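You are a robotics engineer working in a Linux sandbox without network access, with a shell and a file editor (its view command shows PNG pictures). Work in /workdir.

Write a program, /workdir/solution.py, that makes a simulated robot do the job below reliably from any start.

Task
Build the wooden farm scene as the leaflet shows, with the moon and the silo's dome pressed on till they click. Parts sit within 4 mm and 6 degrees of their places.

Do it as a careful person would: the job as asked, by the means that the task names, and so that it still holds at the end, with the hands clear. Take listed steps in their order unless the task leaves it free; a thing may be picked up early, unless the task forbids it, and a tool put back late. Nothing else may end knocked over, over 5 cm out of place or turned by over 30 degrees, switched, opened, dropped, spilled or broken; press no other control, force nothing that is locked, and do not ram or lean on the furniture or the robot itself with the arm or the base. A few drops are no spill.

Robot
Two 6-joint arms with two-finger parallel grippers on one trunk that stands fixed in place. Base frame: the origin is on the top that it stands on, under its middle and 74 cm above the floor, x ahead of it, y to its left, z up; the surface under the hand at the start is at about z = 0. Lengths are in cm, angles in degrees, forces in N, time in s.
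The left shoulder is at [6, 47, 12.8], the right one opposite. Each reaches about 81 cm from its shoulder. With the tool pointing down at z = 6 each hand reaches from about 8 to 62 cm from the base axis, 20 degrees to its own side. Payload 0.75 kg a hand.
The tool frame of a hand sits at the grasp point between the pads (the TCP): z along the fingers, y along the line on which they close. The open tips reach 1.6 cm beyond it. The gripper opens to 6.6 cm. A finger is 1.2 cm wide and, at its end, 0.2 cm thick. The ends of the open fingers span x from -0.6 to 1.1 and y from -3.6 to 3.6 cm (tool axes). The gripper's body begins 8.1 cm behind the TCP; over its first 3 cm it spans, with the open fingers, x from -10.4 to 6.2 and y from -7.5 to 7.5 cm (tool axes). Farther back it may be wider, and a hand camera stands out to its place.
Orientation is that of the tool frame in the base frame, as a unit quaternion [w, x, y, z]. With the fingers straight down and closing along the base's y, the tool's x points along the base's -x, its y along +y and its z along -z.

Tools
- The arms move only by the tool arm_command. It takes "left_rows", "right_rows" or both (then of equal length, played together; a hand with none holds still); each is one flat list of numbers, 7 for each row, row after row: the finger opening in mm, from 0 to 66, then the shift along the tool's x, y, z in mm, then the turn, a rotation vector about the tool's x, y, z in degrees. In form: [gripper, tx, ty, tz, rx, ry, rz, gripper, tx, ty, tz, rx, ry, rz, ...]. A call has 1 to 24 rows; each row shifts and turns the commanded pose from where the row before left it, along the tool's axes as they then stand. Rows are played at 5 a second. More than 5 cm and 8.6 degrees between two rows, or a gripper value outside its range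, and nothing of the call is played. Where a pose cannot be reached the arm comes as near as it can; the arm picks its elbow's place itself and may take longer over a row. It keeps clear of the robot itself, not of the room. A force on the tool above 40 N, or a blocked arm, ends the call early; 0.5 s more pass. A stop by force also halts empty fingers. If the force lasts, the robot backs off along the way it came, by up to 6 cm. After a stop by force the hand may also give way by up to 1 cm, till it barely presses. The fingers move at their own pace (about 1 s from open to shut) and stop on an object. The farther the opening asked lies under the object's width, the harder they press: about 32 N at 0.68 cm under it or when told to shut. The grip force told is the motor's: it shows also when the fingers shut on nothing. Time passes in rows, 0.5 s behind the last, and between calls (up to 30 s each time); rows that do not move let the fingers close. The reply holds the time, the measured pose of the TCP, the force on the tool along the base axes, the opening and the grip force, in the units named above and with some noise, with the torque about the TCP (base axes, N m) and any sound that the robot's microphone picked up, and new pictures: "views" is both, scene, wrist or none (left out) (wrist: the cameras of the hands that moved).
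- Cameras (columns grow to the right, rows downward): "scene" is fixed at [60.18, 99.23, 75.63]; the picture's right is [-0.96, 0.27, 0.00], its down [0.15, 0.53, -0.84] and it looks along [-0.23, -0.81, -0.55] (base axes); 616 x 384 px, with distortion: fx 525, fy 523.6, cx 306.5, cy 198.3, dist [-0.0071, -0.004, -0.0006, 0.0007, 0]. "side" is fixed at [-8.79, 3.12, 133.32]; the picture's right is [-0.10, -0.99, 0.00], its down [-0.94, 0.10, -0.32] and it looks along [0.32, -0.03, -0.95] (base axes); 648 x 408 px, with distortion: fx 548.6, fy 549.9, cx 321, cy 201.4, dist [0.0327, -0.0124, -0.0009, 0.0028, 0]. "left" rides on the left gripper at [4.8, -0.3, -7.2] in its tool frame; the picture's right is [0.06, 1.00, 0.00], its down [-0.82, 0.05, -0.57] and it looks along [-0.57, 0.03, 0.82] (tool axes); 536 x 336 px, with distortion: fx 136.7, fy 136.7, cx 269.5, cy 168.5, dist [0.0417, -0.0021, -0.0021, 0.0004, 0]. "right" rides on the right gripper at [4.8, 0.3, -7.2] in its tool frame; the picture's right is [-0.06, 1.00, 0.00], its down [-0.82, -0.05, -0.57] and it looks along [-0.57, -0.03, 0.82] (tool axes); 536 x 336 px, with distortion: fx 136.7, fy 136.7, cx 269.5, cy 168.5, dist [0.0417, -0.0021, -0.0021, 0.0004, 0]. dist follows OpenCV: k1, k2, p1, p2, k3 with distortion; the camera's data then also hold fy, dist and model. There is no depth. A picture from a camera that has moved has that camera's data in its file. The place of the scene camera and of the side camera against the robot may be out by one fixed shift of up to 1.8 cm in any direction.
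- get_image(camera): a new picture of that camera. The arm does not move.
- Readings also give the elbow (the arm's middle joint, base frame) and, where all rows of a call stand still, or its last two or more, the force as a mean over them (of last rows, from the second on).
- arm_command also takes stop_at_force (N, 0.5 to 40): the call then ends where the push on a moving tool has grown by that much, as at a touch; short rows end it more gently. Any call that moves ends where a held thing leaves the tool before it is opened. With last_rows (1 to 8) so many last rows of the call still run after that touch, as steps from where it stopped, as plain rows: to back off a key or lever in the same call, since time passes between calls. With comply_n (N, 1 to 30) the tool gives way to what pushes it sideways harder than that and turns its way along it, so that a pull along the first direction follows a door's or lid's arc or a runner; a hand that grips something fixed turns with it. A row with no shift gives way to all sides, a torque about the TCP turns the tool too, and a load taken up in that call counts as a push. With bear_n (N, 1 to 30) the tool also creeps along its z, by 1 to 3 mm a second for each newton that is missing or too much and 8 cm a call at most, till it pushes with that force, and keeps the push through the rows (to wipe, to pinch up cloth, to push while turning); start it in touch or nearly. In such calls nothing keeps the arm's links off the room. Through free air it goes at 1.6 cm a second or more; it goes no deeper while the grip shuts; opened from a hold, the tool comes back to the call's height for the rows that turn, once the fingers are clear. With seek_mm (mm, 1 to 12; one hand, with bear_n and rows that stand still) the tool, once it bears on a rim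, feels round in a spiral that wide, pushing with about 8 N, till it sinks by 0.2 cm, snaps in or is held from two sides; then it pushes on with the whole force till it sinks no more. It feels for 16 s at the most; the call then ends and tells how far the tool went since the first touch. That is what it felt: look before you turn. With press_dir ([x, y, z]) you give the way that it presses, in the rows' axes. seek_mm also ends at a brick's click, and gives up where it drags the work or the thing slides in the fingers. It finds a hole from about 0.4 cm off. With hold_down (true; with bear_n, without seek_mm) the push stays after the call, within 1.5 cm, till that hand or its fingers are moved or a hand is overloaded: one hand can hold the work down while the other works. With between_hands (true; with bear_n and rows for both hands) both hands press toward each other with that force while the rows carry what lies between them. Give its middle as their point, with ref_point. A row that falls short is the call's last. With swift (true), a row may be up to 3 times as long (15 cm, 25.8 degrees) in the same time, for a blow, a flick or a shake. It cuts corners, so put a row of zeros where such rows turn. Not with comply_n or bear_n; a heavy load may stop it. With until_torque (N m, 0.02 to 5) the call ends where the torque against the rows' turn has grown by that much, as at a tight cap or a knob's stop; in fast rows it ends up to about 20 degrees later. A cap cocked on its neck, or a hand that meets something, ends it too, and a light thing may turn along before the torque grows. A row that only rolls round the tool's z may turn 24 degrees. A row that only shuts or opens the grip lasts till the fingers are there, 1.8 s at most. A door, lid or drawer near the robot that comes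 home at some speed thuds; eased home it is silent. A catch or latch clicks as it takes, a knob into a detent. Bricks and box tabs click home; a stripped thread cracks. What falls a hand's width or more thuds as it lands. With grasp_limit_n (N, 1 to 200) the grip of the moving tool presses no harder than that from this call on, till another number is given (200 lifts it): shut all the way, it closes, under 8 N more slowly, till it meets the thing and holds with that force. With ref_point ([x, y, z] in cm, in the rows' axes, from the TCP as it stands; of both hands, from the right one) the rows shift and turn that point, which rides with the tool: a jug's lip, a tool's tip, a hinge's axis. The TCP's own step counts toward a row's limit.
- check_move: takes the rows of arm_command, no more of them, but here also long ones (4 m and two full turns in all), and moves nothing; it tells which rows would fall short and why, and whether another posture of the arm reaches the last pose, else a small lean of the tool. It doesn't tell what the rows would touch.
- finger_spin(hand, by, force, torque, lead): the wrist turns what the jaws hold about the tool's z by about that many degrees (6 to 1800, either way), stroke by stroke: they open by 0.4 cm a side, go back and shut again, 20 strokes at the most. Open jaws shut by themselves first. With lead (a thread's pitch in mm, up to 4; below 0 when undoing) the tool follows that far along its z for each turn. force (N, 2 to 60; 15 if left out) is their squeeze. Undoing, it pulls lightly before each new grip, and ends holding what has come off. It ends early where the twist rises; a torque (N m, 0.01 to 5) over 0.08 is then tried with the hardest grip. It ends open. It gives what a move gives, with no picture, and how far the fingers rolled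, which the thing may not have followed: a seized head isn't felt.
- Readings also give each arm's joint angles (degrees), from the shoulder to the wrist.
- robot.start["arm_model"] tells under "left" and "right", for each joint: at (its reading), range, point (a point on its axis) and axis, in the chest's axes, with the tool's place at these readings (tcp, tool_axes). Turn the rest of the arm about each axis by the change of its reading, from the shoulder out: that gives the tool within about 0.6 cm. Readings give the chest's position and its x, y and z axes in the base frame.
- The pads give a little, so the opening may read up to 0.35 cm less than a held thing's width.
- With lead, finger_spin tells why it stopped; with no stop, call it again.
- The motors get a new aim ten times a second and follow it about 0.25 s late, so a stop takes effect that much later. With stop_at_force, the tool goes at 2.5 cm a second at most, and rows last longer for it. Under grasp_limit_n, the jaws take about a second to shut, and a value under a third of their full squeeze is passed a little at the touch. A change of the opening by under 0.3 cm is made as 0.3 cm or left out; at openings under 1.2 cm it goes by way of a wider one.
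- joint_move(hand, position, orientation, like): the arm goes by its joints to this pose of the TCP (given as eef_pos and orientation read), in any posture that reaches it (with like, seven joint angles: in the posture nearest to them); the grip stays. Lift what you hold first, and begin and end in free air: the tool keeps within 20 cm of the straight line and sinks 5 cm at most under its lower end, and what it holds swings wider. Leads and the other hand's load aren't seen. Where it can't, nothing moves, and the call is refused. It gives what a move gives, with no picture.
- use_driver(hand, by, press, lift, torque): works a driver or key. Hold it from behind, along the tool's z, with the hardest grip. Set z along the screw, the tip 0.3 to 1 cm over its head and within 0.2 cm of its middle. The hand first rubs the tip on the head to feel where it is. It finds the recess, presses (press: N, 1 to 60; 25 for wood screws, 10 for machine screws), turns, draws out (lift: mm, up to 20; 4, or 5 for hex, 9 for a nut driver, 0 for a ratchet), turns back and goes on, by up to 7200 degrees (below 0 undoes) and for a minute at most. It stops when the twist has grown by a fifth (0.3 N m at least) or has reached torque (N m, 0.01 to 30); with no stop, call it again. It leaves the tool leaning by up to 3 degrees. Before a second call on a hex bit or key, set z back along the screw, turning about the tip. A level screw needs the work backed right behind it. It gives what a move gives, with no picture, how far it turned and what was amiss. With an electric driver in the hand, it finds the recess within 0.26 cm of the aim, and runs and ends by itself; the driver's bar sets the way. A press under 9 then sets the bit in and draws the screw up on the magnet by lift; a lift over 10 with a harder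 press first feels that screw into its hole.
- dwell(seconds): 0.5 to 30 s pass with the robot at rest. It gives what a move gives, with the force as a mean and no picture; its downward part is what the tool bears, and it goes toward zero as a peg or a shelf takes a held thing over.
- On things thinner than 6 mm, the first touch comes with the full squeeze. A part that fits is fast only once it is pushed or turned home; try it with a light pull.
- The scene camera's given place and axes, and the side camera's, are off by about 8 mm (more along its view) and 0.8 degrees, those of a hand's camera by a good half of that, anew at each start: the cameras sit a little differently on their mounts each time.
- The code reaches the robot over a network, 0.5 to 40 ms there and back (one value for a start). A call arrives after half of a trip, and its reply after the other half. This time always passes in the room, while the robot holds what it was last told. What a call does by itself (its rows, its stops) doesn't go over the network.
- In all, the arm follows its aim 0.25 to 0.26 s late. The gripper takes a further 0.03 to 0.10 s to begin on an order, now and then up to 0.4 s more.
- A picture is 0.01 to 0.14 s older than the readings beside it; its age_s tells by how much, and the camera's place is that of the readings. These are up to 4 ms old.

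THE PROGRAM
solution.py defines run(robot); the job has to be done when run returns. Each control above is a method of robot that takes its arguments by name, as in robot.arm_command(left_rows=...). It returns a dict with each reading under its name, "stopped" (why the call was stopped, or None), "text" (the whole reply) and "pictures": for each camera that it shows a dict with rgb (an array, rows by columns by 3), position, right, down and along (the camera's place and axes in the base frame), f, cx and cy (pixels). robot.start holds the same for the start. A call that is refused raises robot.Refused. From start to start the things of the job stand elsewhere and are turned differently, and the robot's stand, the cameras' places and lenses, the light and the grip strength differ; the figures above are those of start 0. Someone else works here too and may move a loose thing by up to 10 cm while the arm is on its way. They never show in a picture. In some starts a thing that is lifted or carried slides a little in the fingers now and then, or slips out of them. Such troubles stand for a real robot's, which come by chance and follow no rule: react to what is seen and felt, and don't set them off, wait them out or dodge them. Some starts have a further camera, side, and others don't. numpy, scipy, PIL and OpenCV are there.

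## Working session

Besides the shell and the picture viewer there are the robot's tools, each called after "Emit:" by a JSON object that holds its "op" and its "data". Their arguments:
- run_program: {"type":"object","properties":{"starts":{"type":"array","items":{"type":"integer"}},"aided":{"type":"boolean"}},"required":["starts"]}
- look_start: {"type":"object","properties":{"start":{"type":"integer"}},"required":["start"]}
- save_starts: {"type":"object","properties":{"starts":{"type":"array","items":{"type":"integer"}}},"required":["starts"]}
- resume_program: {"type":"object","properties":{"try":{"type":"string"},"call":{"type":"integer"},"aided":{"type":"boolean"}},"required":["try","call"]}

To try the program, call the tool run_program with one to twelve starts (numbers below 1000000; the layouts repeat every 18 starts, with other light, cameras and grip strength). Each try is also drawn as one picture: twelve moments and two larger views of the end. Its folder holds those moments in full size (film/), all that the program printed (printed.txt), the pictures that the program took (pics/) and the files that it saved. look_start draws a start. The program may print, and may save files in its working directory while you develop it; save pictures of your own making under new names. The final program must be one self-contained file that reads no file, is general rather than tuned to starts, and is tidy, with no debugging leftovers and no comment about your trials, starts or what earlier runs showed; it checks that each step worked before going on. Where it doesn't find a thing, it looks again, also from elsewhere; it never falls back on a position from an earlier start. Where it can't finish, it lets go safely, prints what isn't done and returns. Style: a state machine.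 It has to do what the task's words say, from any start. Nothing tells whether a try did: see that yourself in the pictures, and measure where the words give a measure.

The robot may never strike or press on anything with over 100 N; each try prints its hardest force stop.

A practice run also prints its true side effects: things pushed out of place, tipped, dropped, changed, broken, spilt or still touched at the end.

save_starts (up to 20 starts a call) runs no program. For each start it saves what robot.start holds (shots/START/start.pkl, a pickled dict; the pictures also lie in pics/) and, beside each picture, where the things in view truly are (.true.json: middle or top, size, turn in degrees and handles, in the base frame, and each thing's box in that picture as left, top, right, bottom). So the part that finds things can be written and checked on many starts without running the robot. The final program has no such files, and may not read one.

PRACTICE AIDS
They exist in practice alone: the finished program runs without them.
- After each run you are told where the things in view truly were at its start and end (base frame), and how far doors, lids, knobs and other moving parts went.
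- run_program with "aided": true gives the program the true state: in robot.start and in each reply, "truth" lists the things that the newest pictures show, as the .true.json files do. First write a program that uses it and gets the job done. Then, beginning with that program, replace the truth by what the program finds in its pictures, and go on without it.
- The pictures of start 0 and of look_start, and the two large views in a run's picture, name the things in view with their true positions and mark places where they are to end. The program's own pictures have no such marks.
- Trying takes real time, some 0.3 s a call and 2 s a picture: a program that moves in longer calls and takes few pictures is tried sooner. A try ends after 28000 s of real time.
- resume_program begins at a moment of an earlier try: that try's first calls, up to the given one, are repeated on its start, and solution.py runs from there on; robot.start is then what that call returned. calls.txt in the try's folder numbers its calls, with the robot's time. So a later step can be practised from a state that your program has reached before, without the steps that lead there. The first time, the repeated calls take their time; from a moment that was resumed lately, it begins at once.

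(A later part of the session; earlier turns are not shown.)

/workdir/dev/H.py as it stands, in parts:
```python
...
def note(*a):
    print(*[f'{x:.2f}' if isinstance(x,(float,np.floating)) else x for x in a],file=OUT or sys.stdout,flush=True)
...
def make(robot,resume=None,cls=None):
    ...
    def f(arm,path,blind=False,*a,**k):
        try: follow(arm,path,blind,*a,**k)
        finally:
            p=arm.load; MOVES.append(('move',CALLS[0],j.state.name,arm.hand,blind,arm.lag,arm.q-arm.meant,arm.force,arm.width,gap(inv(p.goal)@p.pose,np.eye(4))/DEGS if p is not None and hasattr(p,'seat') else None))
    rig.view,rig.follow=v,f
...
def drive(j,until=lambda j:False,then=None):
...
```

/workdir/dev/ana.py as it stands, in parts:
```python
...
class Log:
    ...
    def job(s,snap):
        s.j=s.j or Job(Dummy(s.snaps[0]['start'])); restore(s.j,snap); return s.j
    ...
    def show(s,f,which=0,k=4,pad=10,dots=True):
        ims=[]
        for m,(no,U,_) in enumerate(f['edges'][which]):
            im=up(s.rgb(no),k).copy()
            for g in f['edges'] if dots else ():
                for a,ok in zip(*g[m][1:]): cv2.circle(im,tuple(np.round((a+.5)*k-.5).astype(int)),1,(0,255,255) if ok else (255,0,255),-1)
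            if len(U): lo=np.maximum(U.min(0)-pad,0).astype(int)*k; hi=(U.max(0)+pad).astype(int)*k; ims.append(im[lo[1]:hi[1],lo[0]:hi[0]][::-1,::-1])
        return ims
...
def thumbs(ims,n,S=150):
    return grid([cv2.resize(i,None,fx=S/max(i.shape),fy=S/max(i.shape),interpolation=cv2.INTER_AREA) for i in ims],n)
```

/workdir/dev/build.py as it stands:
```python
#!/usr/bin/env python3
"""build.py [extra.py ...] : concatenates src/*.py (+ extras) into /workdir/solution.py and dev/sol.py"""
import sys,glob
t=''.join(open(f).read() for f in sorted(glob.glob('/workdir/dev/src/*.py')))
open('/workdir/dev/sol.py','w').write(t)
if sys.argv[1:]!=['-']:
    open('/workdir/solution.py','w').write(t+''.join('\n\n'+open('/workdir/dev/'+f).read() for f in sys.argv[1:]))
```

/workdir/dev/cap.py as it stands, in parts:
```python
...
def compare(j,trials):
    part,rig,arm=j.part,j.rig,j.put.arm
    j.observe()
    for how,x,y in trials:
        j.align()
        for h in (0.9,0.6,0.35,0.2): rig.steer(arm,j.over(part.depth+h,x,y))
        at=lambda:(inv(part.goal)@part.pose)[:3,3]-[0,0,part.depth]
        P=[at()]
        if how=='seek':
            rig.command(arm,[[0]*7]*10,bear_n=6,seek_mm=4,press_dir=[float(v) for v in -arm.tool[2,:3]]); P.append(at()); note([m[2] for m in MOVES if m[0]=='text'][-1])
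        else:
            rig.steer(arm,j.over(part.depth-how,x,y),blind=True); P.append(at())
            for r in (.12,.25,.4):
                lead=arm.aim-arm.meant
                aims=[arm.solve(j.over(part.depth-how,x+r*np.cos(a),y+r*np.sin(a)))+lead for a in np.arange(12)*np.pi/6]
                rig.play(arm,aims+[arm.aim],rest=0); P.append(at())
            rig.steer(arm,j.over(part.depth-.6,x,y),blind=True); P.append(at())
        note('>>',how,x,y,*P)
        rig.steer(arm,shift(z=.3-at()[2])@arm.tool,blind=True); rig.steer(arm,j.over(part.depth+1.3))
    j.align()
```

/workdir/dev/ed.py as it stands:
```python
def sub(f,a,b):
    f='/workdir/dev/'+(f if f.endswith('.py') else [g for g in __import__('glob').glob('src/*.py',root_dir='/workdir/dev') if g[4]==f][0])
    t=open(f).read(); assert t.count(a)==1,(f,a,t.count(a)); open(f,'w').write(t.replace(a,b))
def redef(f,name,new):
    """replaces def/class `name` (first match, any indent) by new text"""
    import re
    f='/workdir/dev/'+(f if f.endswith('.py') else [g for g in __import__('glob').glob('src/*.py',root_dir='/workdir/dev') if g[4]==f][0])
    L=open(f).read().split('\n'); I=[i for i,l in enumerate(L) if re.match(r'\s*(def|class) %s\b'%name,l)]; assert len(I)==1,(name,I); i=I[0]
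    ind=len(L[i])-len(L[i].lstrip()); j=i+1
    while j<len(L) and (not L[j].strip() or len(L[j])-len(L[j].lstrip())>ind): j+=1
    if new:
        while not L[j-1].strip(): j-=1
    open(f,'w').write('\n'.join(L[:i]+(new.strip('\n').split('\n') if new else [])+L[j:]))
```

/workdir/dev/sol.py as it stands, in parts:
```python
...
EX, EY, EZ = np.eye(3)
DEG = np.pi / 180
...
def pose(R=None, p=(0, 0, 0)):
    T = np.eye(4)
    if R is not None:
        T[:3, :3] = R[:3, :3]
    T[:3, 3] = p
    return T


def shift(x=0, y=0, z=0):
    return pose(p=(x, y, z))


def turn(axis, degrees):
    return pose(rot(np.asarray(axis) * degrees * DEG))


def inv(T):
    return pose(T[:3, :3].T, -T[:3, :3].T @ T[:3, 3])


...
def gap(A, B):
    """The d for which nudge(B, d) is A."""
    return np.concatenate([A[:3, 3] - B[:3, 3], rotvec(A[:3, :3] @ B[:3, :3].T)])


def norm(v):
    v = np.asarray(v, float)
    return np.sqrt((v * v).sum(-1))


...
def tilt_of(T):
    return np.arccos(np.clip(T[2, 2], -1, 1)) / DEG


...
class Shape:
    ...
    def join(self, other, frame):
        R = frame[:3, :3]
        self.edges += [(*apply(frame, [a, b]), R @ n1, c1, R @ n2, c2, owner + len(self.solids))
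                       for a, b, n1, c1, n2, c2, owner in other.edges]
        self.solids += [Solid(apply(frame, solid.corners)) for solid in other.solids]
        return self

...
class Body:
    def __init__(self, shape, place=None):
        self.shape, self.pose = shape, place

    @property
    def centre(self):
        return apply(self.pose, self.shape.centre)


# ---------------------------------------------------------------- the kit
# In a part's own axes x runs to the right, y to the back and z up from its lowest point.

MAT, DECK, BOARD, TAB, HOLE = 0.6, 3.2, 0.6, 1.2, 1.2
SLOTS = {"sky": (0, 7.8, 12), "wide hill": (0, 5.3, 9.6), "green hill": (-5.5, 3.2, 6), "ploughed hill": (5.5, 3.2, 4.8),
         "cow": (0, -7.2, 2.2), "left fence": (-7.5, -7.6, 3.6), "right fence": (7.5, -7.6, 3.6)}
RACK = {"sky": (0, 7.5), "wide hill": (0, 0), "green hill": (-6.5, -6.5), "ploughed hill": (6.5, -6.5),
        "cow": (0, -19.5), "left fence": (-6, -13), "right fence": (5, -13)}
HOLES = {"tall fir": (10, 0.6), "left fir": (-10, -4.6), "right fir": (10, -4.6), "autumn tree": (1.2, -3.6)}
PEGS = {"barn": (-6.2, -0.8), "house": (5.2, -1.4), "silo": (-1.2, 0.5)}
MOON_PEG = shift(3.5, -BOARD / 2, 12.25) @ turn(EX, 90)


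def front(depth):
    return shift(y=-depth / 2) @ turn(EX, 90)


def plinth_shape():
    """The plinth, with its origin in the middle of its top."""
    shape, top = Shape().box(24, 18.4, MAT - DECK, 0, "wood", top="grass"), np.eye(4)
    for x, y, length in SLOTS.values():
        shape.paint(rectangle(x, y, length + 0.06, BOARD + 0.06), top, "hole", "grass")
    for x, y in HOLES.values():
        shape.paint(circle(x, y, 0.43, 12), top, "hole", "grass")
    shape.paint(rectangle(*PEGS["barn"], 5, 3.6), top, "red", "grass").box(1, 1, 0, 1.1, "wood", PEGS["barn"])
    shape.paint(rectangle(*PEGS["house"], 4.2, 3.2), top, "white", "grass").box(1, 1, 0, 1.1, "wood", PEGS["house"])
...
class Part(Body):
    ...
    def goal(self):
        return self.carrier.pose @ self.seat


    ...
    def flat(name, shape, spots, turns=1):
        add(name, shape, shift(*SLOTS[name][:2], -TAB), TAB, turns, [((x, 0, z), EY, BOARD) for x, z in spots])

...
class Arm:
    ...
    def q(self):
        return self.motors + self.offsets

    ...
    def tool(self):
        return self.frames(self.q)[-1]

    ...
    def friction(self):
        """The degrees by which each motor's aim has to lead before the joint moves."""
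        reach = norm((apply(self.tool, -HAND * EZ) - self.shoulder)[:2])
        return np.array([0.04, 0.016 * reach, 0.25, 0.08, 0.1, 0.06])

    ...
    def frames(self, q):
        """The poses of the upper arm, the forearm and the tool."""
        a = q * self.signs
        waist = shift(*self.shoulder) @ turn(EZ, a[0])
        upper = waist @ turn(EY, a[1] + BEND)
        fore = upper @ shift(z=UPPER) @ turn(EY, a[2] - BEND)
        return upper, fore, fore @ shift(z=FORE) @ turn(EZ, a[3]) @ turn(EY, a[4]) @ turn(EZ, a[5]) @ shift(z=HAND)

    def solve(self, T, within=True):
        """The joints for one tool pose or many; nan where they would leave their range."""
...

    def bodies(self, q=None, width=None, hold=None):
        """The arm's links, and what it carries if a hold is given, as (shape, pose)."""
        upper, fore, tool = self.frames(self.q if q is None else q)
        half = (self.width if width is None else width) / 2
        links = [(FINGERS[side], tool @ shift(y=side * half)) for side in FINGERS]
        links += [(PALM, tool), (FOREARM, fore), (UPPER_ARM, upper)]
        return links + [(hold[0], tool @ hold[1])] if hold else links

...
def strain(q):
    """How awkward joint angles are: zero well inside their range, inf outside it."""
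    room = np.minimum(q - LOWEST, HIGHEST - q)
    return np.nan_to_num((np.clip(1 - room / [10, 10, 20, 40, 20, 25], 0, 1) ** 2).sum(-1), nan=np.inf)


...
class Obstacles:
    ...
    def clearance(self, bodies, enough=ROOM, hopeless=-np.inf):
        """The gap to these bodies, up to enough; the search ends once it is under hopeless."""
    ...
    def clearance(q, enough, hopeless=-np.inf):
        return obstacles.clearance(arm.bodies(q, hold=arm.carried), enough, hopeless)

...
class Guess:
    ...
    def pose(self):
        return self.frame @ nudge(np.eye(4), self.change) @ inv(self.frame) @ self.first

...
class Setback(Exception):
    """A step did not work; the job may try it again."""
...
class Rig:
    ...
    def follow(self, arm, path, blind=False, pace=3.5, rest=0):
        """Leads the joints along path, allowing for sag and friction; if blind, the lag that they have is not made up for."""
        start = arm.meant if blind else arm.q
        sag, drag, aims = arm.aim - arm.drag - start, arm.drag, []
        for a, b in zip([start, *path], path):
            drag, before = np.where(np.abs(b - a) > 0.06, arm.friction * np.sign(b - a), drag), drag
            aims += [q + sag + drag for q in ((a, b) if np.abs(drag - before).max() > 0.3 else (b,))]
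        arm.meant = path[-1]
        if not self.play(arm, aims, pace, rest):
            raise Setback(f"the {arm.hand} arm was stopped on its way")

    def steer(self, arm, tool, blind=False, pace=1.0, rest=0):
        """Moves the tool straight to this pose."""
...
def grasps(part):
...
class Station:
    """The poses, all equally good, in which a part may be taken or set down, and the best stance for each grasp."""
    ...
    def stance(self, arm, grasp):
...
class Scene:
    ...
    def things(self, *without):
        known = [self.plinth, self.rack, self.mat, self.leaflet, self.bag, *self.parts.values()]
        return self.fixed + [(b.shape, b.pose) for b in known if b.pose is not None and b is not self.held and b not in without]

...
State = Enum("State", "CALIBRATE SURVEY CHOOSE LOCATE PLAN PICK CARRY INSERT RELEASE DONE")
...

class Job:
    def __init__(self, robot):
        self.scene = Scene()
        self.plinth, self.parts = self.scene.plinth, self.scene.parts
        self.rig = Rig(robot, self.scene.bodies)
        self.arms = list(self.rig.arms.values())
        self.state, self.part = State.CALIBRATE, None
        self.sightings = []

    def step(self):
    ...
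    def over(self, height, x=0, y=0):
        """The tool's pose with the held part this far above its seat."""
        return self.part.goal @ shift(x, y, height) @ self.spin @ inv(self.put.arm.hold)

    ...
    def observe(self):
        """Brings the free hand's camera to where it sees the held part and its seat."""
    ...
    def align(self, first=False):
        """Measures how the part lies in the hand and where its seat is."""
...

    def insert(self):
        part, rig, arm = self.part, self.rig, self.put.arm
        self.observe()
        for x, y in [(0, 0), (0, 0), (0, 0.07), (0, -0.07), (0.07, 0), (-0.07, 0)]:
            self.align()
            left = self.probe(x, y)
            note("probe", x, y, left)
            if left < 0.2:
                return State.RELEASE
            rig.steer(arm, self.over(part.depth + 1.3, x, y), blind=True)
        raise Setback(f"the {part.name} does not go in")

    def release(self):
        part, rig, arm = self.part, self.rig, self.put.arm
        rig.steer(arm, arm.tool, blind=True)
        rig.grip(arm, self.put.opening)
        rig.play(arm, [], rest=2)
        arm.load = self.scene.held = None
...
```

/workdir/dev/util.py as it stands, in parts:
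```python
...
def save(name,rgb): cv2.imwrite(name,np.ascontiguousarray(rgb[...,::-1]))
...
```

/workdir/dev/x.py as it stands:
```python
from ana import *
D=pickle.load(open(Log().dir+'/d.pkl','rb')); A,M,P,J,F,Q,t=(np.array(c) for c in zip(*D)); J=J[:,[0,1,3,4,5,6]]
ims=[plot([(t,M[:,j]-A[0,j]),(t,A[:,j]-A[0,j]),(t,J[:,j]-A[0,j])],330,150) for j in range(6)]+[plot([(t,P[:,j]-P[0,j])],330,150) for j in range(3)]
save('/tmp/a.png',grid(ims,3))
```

Emit:
{"op": "resume_program", "data": {"try": "011_start18", "call": 80}}

```text
start 18: the program ran to its end; ended at 194 s after 77 calls; force stops 0; side effects: none; picture: runs/014_start18/film.png
truly, at the start (base frame, cm): farm plinth middle [30.0, -2.0, 2.5], turned -90.0 degrees; night sky panel middle [46.6, 25.0, 8.4], turned -90.0 degrees; wide hill middle [39.5, 25.0, 5.3], turned -90.0 degrees; dark green hill middle [33.0, 31.5, 3.7], turned -90.0 degrees; ploughed hill middle [33.0, 18.5, 3.4], turned -90.0 degrees; picket fence middle [26.5, 31.0, 2.6], turned -90.0 degrees; picket fence middle [26.5, 20.0, 2.6], turned -90.0 degrees; wooden cow middle [20.0, 25.4, 3.0], turned -90.0 degrees; tall fir middle [46.6, -12.7, 5.0], turned 48.0 degrees; short fir middle [42.6, -41.9, 4.0], turned 111.0 degrees; short fir middle [33.8, -35.8, 4.0], turned 10.0 degrees; autumn tree middle [52.7, -31.8, 1.1], turned 115.0 degrees; wooden barn middle [44.3, -1.8, 2.8], turned -126.0 degrees; barn roof middle [28.0, -22.0, 2.1], turned -90.0 degrees; wooden house middle [41.1, -24.8, 3.0], turned -169.0 degrees; house roof middle [22.0, -30.6, 2.1], turned -144.0 degrees
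truly, at the end (base frame, cm): farm plinth middle [30.0, -2.0, 2.5], turned -90.0 degrees; night sky panel middle [46.6, 25.0, 8.4], turned -90.0 degrees; wide hill middle [39.5, 25.0, 5.3], turned -90.0 degrees; dark green hill middle [33.0, 31.5, 3.7], turned -90.0 degrees; ploughed hill middle [33.0, 18.5, 3.4], turned -90.0 degrees; picket fence middle [26.5, 31.0, 2.6], turned -90.0 degrees; picket fence middle [26.5, 20.0, 2.6], turned -90.0 degrees; wooden cow middle [20.0, 25.4, 3.0], turned -90.0 degrees; tall fir middle [46.6, -12.7, 5.0], turned 48.0 degrees; short fir middle [42.6, -41.9, 4.0], turned 111.0 degrees; short fir middle [33.8, -35.8, 4.0], turned 10.0 degrees; autumn tree middle [52.7, -31.8, 1.1], turned 115.0 degrees; wooden barn middle [44.3, -1.8, 2.8], turned -126.0 degrees; barn roof middle [28.0, -22.0, 2.1], turned -90.0 degrees; wooden house middle [41.1, -24.8, 3.0], turned -169.0 degrees; house roof middle [22.0, -30.6, 2.1], turned -144.0 degrees
```

```bash
cd /workdir/dev; python3 x.py
```

```text
(no output)
```

View /tmp/a.png

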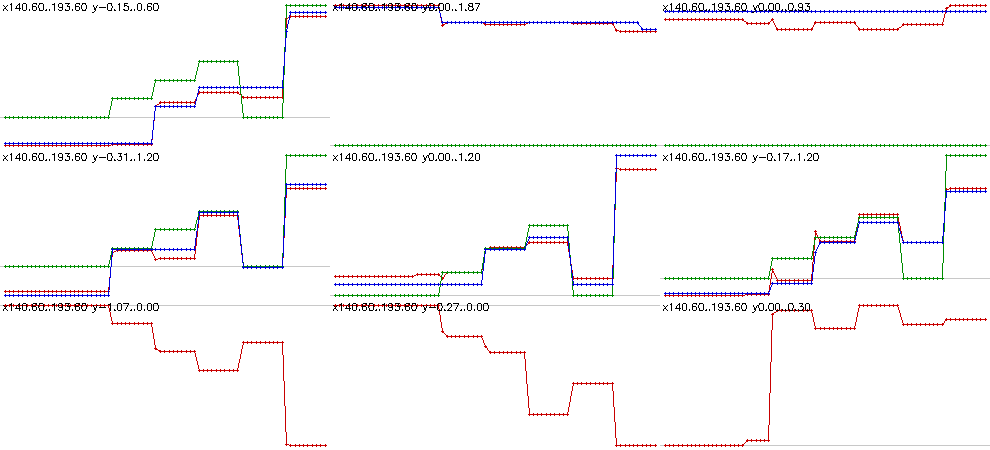

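```bash
cd /workdir/dev; python3 - <<'E'
from ed import *
sub('c','''    def bodies(self, q=None''','''    def nimble(self, point):
        """The joint changes that shift this point of the hand by a cm along each axis, sparing the joints that stick."""
        own = inv(self.tool) @ shift(*point)
        rates = np.array([gap(self.frames(self.q + d)[-1] @ own, shift(*point)) for d in 0.1 * np.eye(6)]).T / 0.1
        terms = np.vstack([rates[:3] / 0.02, rates[3:] / [[DEG], [DEG], [0.4 * DEG]], np.diag([0.5, 25, 6, 0.5, 0.5, 0.5])])
        return np.linalg.pinv(terms)[:, :3] / 0.02

    def bodies(self, q=None''')
sub('cap.py','''                lead=arm.aim-arm.meant
                aims=[arm.solve(j.over(part.depth-how,x+r*np.cos(a),y+r*np.sin(a)))+lead for a in np.arange(12)*np.pi/6]
''','''                N=arm.nimble(part.pose[:3,3])
                aims=[arm.aim+N@(r*np.cos(a),r*np.sin(a),0) for a in np.arange(12)*np.pi/6]
''')
sub('cap.py','(.12,.25,.4)','(.15,.3,.45)')
E
cat > r0.py <<'E'
def run(robot):
    O=[(0,.27),(0,-.15),(.25,.07),(-.2,-.15),(-.25,.07),(.2,.25)]
    drive(make(robot,globals().get('RESUME')),lambda j:j.state.name=='INSERT',lambda j:compare(j,[(h,*o) for h in (.2,.4) for o in O]))
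E
python3 build.py H.py R.py cap.py r0.py
```

```text
(no output)
```

Emit:
{"op": "resume_program", "data": {"try": "011_start18", "call": 80}}

```text
start 18: the program ran to its end; ended at 373 s after 187 calls; force stops 0; side effects: farm sky is still touched; picture: runs/015_start18/film.png
truly, at the start (base frame, cm): farm plinth middle [30.0, -2.0, 2.5], turned -90.0 degrees; night sky panel middle [46.6, 25.0, 8.4], turned -90.0 degrees; wide hill middle [39.5, 25.0, 5.3], turned -90.0 degrees; dark green hill middle [33.0, 31.5, 3.7], turned -90.0 degrees; ploughed hill middle [33.0, 18.5, 3.4], turned -90.0 degrees; picket fence middle [26.5, 31.0, 2.6], turned -90.0 degrees; picket fence middle [26.5, 20.0, 2.6], turned -90.0 degrees; wooden cow middle [20.0, 25.4, 3.0], turned -90.0 degrees; tall fir middle [46.6, -12.7, 5.0], turned 48.0 degrees; short fir middle [42.6, -41.9, 4.0], turned 111.0 degrees; short fir middle [33.8, -35.8, 4.0], turned 10.0 degrees; autumn tree middle [52.7, -31.8, 1.1], turned 115.0 degrees; wooden barn middle [44.3, -1.8, 2.8], turned -126.0 degrees; barn roof middle [28.0, -22.0, 2.1], turned -90.0 degrees; wooden house middle [41.1, -24.8, 3.0], turned -169.0 degrees; house roof middle [22.0, -30.6, 2.1], turned -144.0 degrees
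truly, at the end (base frame, cm): farm plinth middle [30.0, -2.0, 2.5], turned -90.0 degrees; night sky panel middle [37.3, -2.0, 12.4], turned -90.0 degrees; wide hill middle [39.5, 25.0, 5.3], turned -90.0 degrees; dark green hill middle [33.0, 31.5, 3.7], turned -90.0 degrees; ploughed hill middle [33.0, 18.5, 3.4], turned -90.0 degrees; picket fence middle [26.5, 31.0, 2.6], turned -90.0 degrees; picket fence middle [26.5, 20.0, 2.6], turned -90.0 degrees; wooden cow middle [20.0, 25.4, 3.0], turned -90.0 degrees; tall fir middle [46.6, -12.7, 5.0], turned 48.0 degrees; short fir middle [42.6, -41.9, 4.0], turned 111.0 degrees; short fir middle [33.8, -35.8, 4.0], turned 10.0 degrees; autumn tree middle [52.7, -31.8, 1.0], turned 116.0 degrees; wooden barn middle [44.3, -1.8, 2.8], turned -126.0 degrees; barn roof middle [28.0, -22.0, 2.1], turned -90.0 degrees; wooden house middle [41.1, -24.8, 3.0], turned -169.0 degrees; house roof middle [22.0, -30.6, 2.1], turned -144.0 degrees
```

```bash
/workdir/dev/n | tail -n +9 | tr -s ' '
```

```text
align 0.55 0.93 [-0.03 -0.03 -0.06 -0.41 -0.23 0.28] [0. 0.05 0.04 0.01]
>> 0.20 0 0.27 [-0.13 0.31 0.21] [-0.1 0.4 0.01] [0.01 0.22 0.08] [0.1 0.31 0.06] [0.1 0.35 0.18] [0.14 0.37 0.04]
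align 0.62 0.94 [-0.02 0.01 -0.03 -0.03 0.43 -0.05] [0.01 0.01 0.1 0.03]
>> 0.20 0 -0.15 [ 0.05 -0.11 0.33] [ 0.04 -0.04 -0.06] [ 0.08 0.02 -0.08] [ 0.04 0.1 -0.28] [-0.17 0.07 -0.58] [-0.1 0.05 -0.85]
align 0.58 0.94 [-0. -0.02 0.01 -0.21 -0.61 0.07] [-0.01 0.02 -0.05 -0.16]
>> 0.20 0.25 0.07 [ 0.19 0. -0.02] [ 0.35 0.09 -0.04] [ 0.33 0.15 -0.08] [ 0.35 0.05 -0.17] [ 0.36 0.07 -0.12] [ 0.45 0.14 -0.13]
align 0.55 0.94 [ 0.05 -0. -0.02 0.23 -1.57 -0.05] [ 0.02 -0.01 0.01 0.03]
>> 0.20 -0.20 -0.15 [-0.18 -0.24 0.24] [-0.14 -0.16 0.08] [-0.13 -0.3 -0.02] [ 0.18 -0.26 -0.04] [ 0.12 -0.19 -0.05] [ 0.21 -0. -0.09]
align 0.60 0.93 [-0.04 0.01 0.01 0.33 0.52 0.05] [-0.01 -0.02 -0.02 0.04]
>> 0.20 -0.25 0.07 [-0.16 0.18 0.46] [-0.03 0.07 -0.22] [-0.17 0.01 -0.41] [-0.4 0.01 -0.48] [-0.22 0.09 -0.55] [-0.16 0.09 -0.58]
align 0.62 0.95 [ 0.03 0.01 0.01 0.05 -0.89 -0.17] [-0.01 0. -0.01 -0.04]
>> 0.20 0.20 0.25 [0.06 0.25 0.02] [ 0.15 0.32 -0.01] [0.26 0.43 0.02] [0.44 0.45 0.03] [0.34 0.5 0.09] [ 0.35 0.48 -0.01]
align 0.63 0.93 [-0.01 0.01 0.01 -0.35 0.52 0.06] [ 0.05 -0.01 0.01 0.08]
>> 0.40 0 0.27 [-0.06 0.27 0.31] [-0.03 0.31 -0.02] [ 0.09 0.33 -0.04] [0.21 0.05 0.04] [ 0.17 0.08 -0.03] [ 0.05 0. -0.05]
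align 0.58 0.94 [-0. -0.03 -0.05 -0.12 0.13 0.28] [-0.03 0.04 -0.01 -0.08]
>> 0.40 0 -0.15 [-0.1 -0.23 0.01] [-0.05 -0.2 0.03] [-0.02 -0.19 0.03] [ 0.07 -0.26 0.12] [ 0.02 -0.24 0.14] [ 0.15 -0.2 0.15]
align 0.55 0.93 [-0.02 0.01 -0.02 -0.51 -0.25 0.06] [ 0.01 -0.03 0.01 0.07]
>> 0.40 0.25 0.07 [0.15 0.08 0.2 ] [ 0.39 0.09 -0.01] [0.36 0.1 0.02] [0.52 0.08 0.04] [0.53 0.14 0.04] [ 0.5 0.12 -0.04]
align 0.55 0.93 [ 0.05 -0.01 0.02 0.6 -0.27 -0.19] [-0.07 0.04 0.05 0.07]
>> 0.40 -0.20 -0.15 [-0.21 -0.16 0.08] [-0.13 -0.09 -0.05] [ 0.02 -0.01 -0.05] [-0.02 -0.15 -0.02] [ 0.08 -0.13 0.02] [ 0.12 -0.13 -0.01]
align 0.57 0.94 [-0.02 0.01 -0. -0.11 0.59 0.05] [ 0.07 0.01 -0.02 -0.14]
>> 0.40 -0.25 0.07 [-0.45 0.13 0.16] [-0.35 0.2 0. ] [-0.33 0.27 -0.02] [-0.17 0.03 -0.02] [-0.16 0.06 0.03] [-0.24 -0. 0.02]
align 0.62 0.94 [-0.01 0.01 0.04 -0.15 0.04 -0.03] [-0.05 -0.05 -0.03 0.02]
>> 0.40 0.20 0.25 [ 0.19 0.46 -0.03] [ 0.19 0.46 -0.02] [ 0.21 0.4 -0.02] [0.55 0.36 0.02] [0.56 0.35 0.05] [0.55 0.36 0.03]
align 0.57 0.94 [ 0.02 -0.01 -0.04 0.15 0.08 -0.05] [ 0.02 0.02 -0.03 0.07]
```

```bash
cd /workdir/dev; python3 - <<'E'
from ed import *
sub('c','np.array([0.04, 0.016 * reach, 0.25, 0.08, 0.1, 0.06])','np.array([0.08, 0.015 * reach, 0.38, 0.13, 0.18, 0.13])')
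sub('e','np.abs(b - a) > 0.06,','np.abs(b - a) > 0.04 + 0.15 * arm.friction,')
sub('h','''class Job:
''','''class Groping:
    """Where a seat is likely to be, around where it was seen, after the touches that missed it."""

    def __init__(self):
        self.spots = np.mgrid[-0.4:0.41:0.02, -0.4:0.41:0.02].transpose(1, 2, 0)
        self.odds = (1 + (norm(self.spots) / 0.16) ** 2) ** -3

    def chances(self):
        chances = cv2.GaussianBlur(self.odds, (0, 0), 2.5)
        return chances / chances.max()

    def best(self):
        return self.spots.reshape(-1, 2)[self.chances().argmax()]

    def worth(self, spot):
        return self.chances().flat[norm(self.spots - spot).argmin()]

    def missed(self, spot):
        self.odds *= 1 - 0.75 * np.exp(-0.5 * (norm(self.spots - spot) / 0.06) ** 2)


class Job:
''')
redef('h','probe','''
    @property
    def offset(self):
        """Where the held part is in the axes of its seat."""
        return (inv(self.part.goal) @ self.part.pose)[:3, 3]

    def hover(self, groping):
        """Brings the part just over a likely spot."""
        part, rig, arm = self.part, self.rig, self.put.arm
        spot, axes = groping.best(), part.goal[:3, :3]
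        for height in (0.75, 0.45):
            rig.steer(arm, self.over(part.depth + height, *spot))
        for enough in np.linspace(0.85, 0.4, 8):
            height = self.offset[2] - part.depth
            if height < 0.02 or (height < 0.24 and groping.worth(self.offset[:2]) > enough):
                break
            lowered = arm.solve(shift(*axes[:, 2] * 0.7 * min(0, 0.16 - height)) @ arm.tool, within=False)
            rig.follow(arm, [lowered + arm.nimble(part.pose[:3, 3]) @ axes[:, :2] @ (spot - self.offset[:2]) * 0.7])

    def sink(self):
        """Lowers the part till it bears lightly; tells whether it is home."""
        part, rig, arm = self.part, self.rig, self.put.arm
        start, height, up = arm.tool, self.offset[2], part.goal[:3, 2]
        arm.meant = arm.q
        for aim in np.arange(part.depth - 0.3, -0.7, -0.22):
            rig.steer(arm, shift(*up * (aim - height)) @ start, blind=True)
            if self.offset[2] - aim > (0.25 if self.offset[2] > part.depth - 0.25 else 0.45):
                break
        return self.offset[2] < 0.2
''')
redef('h','insert','''
    def insert(self):
        part, rig, arm = self.part, self.rig, self.put.arm
        self.observe()
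        groping = Groping()
        for _ in range(20):
            self.align()
            self.hover(groping)
            spot = self.offset
            home = self.sink()
            note("hop", spot - [0, 0, part.depth], self.offset - [0, 0, part.depth])
            if home:
                return State.RELEASE
            groping.missed(spot[:2])
            rig.steer(arm, shift(*part.goal[:3, 2] * (part.depth + 1.1 - self.offset[2])) @ arm.tool, blind=True)
        raise Setback(f"the {part.name} does not go in")
''')
sub('H.py',"if p is not None and hasattr(p,'seat') else None))","if p is not None and hasattr(p,'seat') else None,arm.aim,arm.motors,arm.drag,arm.q,p is not None))")
E
cat > r0.py <<'E'
def run(robot):
    drive(make(robot,globals().get('RESUME')),lambda j:j.state.name=='RELEASE' and j.part.name=='moon',lambda j:j.align())
E
python3 build.py H.py R.py r0.py
```

```text
(no output)
```

Emit:
{"op": "resume_program", "data": {"try": "011_start18", "call": 80}}

```text
start 18: the program ran to its end; ended at 212 s after 58 calls; force stops 0; side effects: none; picture: runs/016_start18/film.png
truly, at the start (base frame, cm): farm plinth middle [30.0, -2.0, 2.5], turned -90.0 degrees; night sky panel middle [46.6, 25.0, 8.4], turned -90.0 degrees; wide hill middle [39.5, 25.0, 5.3], turned -90.0 degrees; dark green hill middle [33.0, 31.5, 3.7], turned -90.0 degrees; ploughed hill middle [33.0, 18.5, 3.4], turned -90.0 degrees; picket fence middle [26.5, 31.0, 2.6], turned -90.0 degrees; picket fence middle [26.5, 20.0, 2.6], turned -90.0 degrees; wooden cow middle [20.0, 25.4, 3.0], turned -90.0 degrees; tall fir middle [46.6, -12.7, 5.0], turned 48.0 degrees; short fir middle [42.6, -41.9, 4.0], turned 111.0 degrees; short fir middle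 [33.8, -35.8, 4.0], turned 10.0 degrees; autumn tree middle [52.7, -31.8, 1.1], turned 115.0 degrees; wooden barn middle [44.3, -1.8, 2.8], turned -126.0 degrees; barn roof middle [28.0, -22.0, 2.1], turned -90.0 degrees; wooden house middle [41.1, -24.8, 3.0], turned -169.0 degrees; house roof middle [22.0, -30.6, 2.1], turned -144.0 degrees
truly, at the end (base frame, cm): farm plinth middle [30.0, -2.0, 2.5], turned -90.0 degrees; night sky panel middle [37.5, -2.0, 9.7], turned -90.0 degrees; wide hill middle [39.5, 25.0, 5.3], turned -90.0 degrees; dark green hill middle [33.0, 31.5, 3.7], turned -90.0 degrees; ploughed hill middle [33.0, 18.5, 3.4], turned -90.0 degrees; picket fence middle [26.5, 31.0, 2.6], turned -90.0 degrees; picket fence middle [26.5, 20.0, 2.6], turned -90.0 degrees; wooden cow middle [20.0, 25.3, 3.0], turned -90.0 degrees; tall fir middle [46.6, -12.7, 5.0], turned 48.0 degrees; short fir middle [42.6, -41.9, 4.0], turned 111.0 degrees; short fir middle [33.8, -35.8, 4.0], turned 10.0 degrees; autumn tree middle [52.7, -31.8, 1.1], turned 115.0 degrees; wooden barn middle [44.3, -1.8, 2.8], turned -126.0 degrees; barn roof middle [28.0, -22.0, 2.1], turned -90.0 degrees; wooden house middle [41.1, -24.8, 3.0], turned -169.0 degrees; house roof middle [22.0, -30.6, 2.1], turned -144.0 degrees
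```

```bash
cd /workdir/dev; echo 'cat $(ls -d /workdir/runs/${1}*|tail -1)/notes.txt | tr -s " "' > n; ./n | tail -n +9 | cut -c1-150 | head -60
```

```text
== INSERT sky call 106 cpu 2
align 0.62 0.94 [-0.04 -0.02 -0.04 -0.51 -0.27 0.33] [ 0.03 0.04 0.01 -0.03]
hop [0.03 0.04 0.19] [ 0.08 0.27 -1.31]
== RELEASE sky call 122 cpu 2
== CHOOSE sky call 129 cpu 2
== LOCATE moon call 129 cpu 2
located 0.47 [ 0.11 -0. 0.07 -0.08 0.02 -0.27]
== PLAN moon call 138 cpu 2
Traceback (most recent call last):
 File "solution.py", line 1566, in drive
 note(f'== {j.state.name} {j.part and j.part.name} call {CALLS[0]} cpu {time.process_time():.0f}'); j.step()
 ~~~~~~^^
 File "solution.py", line 1296, in step
 self.state = getattr(self, self.state.name.lower())()
 ~~~~~~~~~~~~~~~~~~~~~~~~~~~~~~~~~~~~~~^^
 File "solution.py", line 1379, in plan
 raise Setback(f"no hand can bring the {part.name} to its place")
<run_path>.Setback: no hand can bring the moon to its place
```

```bash
cd /workdir/dev; cat > x.py <<'E'
from ana import *
L=Log(); save('/tmp/a.png',thumbs(L.show(L.fits[-1],k=5,pad=22)+L.show(L.fits[-1],k=8,pad=6,dots=False),4,280))
j=L.job(L.snaps[-1]); p=j.part; print(p.centre,tilt_of(p.pose),{n:q.centre.round(1) for n,q in j.parts.items() if norm(q.centre-p.centre)<12})
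ob=Obstacles(j.scene.things(p)); A=Station(p.pose@p.turns,ob,EZ*3.5); B=Station(p.goal@p.turns,ob,p.goal[:3,2]*2.2); a=j.arms[1]
for g in grasps(p):
    x,y=A.stance(a,g),B.stance(a,g)
    if x or y: print(round(180-tilt_of(g.tool)),g.tool[:3,3],x and round(x.cost,1),y and round(y.cost,1),end='; ')
E
python3 x.py
```

```text
[ 14.82 -31.3    0.8 ] 15.174229536013147 {'moon': array([ 14.8, -31.3,   0.8]), 'silo': array([ 16.5, -22.8,   3.9]), 'house roof': array([ 21.7, -30.3,   2.2])}
0 [0.2 0.  1.8] None 1.5; 
```

View /tmp/a.png

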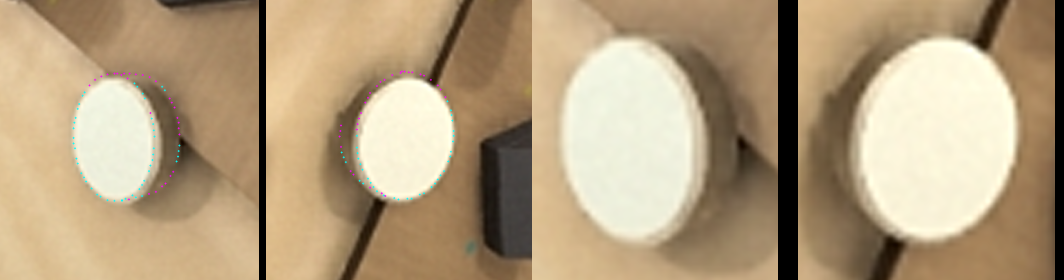

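```bash
cd /workdir/dev; cat > x.py <<'E'
from ana import *
L=Log('016'); j=L.job(L.snaps[-1])
for n,a,sg in (('wide hill',0,1),('green hill',0,1),('ploughed hill',1,-1)):
    p=j.parts[n]; a=j.arms[a]; ob=Obstacles(j.scene.things(p)); print(n)
    e=-sg*(10.5 if 'wide' in n else 5); top=p.shape.corners[np.abs(p.shape.corners[:,0]-e)<.1,2].max()
    for sl in (24,36,48,60,72,84):
        o=[]
        for dx,dz in ((.7,.7),(1,1),(1,1.8),(1.4,1.4),(2,.8)):
            best=(9,0,0)
            for c in (EY,-EY):
                T=p.goal@pose(np.array([np.cross(c,-EZ),c,-EZ]).T,(e+sg*dx,0,top-dz))@turn(EY,-sl*sg*c[1])@shift(-.2,0,-1.1); q=a.solve(T,False); B=a.bodies(q,1.1)
                best=min(best,(min(8,strain(a.solve(T))),ob.clearance(B[:2]),ob.clearance(B[2:])))
            o.append('%3.1f %5.2f %4.1f'%best)
        print(sl,' | '.join(o),q.round())
    p.pose=p.goal
E
python3 x.py
```

```text
wide hill
24 0.0 -0.27  2.5 | 0.0 -0.32  2.5 | 0.0 -0.60  2.5 | 0.0 -0.53  2.5 | 0.0 -0.41  2.5 [ 47.  17.  93.  20.  54. 127.]
36 0.0 -0.13  2.5 | 0.0 -0.27  2.5 | 0.0 -0.27  2.5 | 0.0 -0.37  2.5 | 0.0 -0.34  2.5 [ 44.  14. 102.  38.  44. 110.]
48 0.0  0.25  2.5 | 0.0  0.08  2.5 | 0.0  0.08  2.5 | 0.0 -0.13  2.5 | 0.0 -0.27  2.5 [ 40.  13. 110.  62.  40.  86.]
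60 0.0  0.55  1.2 | 0.0  0.40  0.8 | 0.0  0.40  0.1 | 0.0  0.18  0.3 | 0.0 -0.03  0.6 [ 37.  15. 116.  87.  44.  61.]
72 0.0  0.72 -0.7 | 0.0  0.59 -0.7 | 0.0  0.59 -0.7 | 0.0  0.42 -0.7 | 0.0  0.15 -0.7 [ 35.  19. 120. 104.  54.  42.]
84 0.0  0.85 -0.9 | 0.0  0.73 -1.2 | 0.0  0.73 -1.4 | 0.0  0.57 -1.4 | 0.0  0.34 -1.0 [ 33.  26. 121. 115.  67.  30.]
green hill
24 0.0 -0.56  1.0 | 0.0 -0.71  0.6 | 0.0 -1.00  0.3 | 0.0 -0.92  0.3 | 0.0 -0.80  0.4 [ 49.  17.  99.  21.  47. 127.]
36 0.0 -0.35  1.8 | 0.0 -0.51  1.5 | 0.0 -0.52  1.8 | 0.0 -0.77  1.1 | 0.0 -0.79  0.8 [ 46.  14. 108.  42.  38. 106.]
48 0.0 -0.02  2.5 | 0.0 -0.18  2.5 | 0.0 -0.19  0.3 | 0.0 -0.39  0.6 | 0.0 -0.65  2.2 [ 42.  14. 115.  70.  36.  77.]
60 0.0  0.18 -0.9 | 0.0  0.07 -1.3 | 0.0  0.07 -1.7 | 0.0 -0.12  0.0 | 0.0 -0.35 -1.3 [ 39.  17. 121.  95.  43.  51.]
72 0.0  0.35 -1.2 | 0.0  0.25 -1.5 | 0.0  0.09 -2.1 | 0.0  0.05 -1.7 | 0.0 -0.19 -1.2 [ 37.  22. 124. 111.  55.  34.]
84 0.0  0.08 -2.1 | 0.0  0.08 -2.4 | 0.0  0.08 -2.5 | 0.0  0.08 -2.5 | 0.0 -0.03 -2.2 [ 35.  29. 125. 120.  70.  23.]
ploughed hill
24 0.0 -0.46  0.5 | 0.0 -0.61  0.3 | 0.0 -0.89  0.3 | 0.0 -0.82  0.3 | 0.0 -0.70 -0.1 [ 47.  13. 105.  23.  45. -57.]
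36 0.0 -0.38  2.1 | 0.0 -0.54  1.8 | 0.0 -0.54  1.8 | 0.0 -0.75  1.4 | 0.0 -0.70  0.8 [ 43.  11. 114.  45.  38. -79.]
48 0.0 -0.04  2.5 | 0.0 -0.15  2.5 | 0.0 -0.17  2.0 | 0.0 -0.36  2.3 | 0.0 -0.64  2.2 [  39.   11.  120.   72.   37. -107.]
60 0.0  0.20  0.7 | 0.0  0.04  0.7 | 0.0  0.07  0.6 | 0.0 -0.11  0.7 | 0.0 -0.39  2.5 [  35.   14.  125.   95.   45. -132.]
72 0.0  0.35 -0.3 | 0.0  0.21 -0.6 | 0.0  0.23 -1.4 | 0.0  0.05 -1.0 | 0.0 -0.18 -0.4 [  32.   20.  129.  109.   58. -148.]
84 0.0  0.46 -2.5 | 0.0  0.35 -2.5 | 0.0  0.36 -2.4 | 0.0  0.19 -2.4 | 0.0 -0.03 -2.5 [  31.   27.  129.  117.   72. -159.]
```

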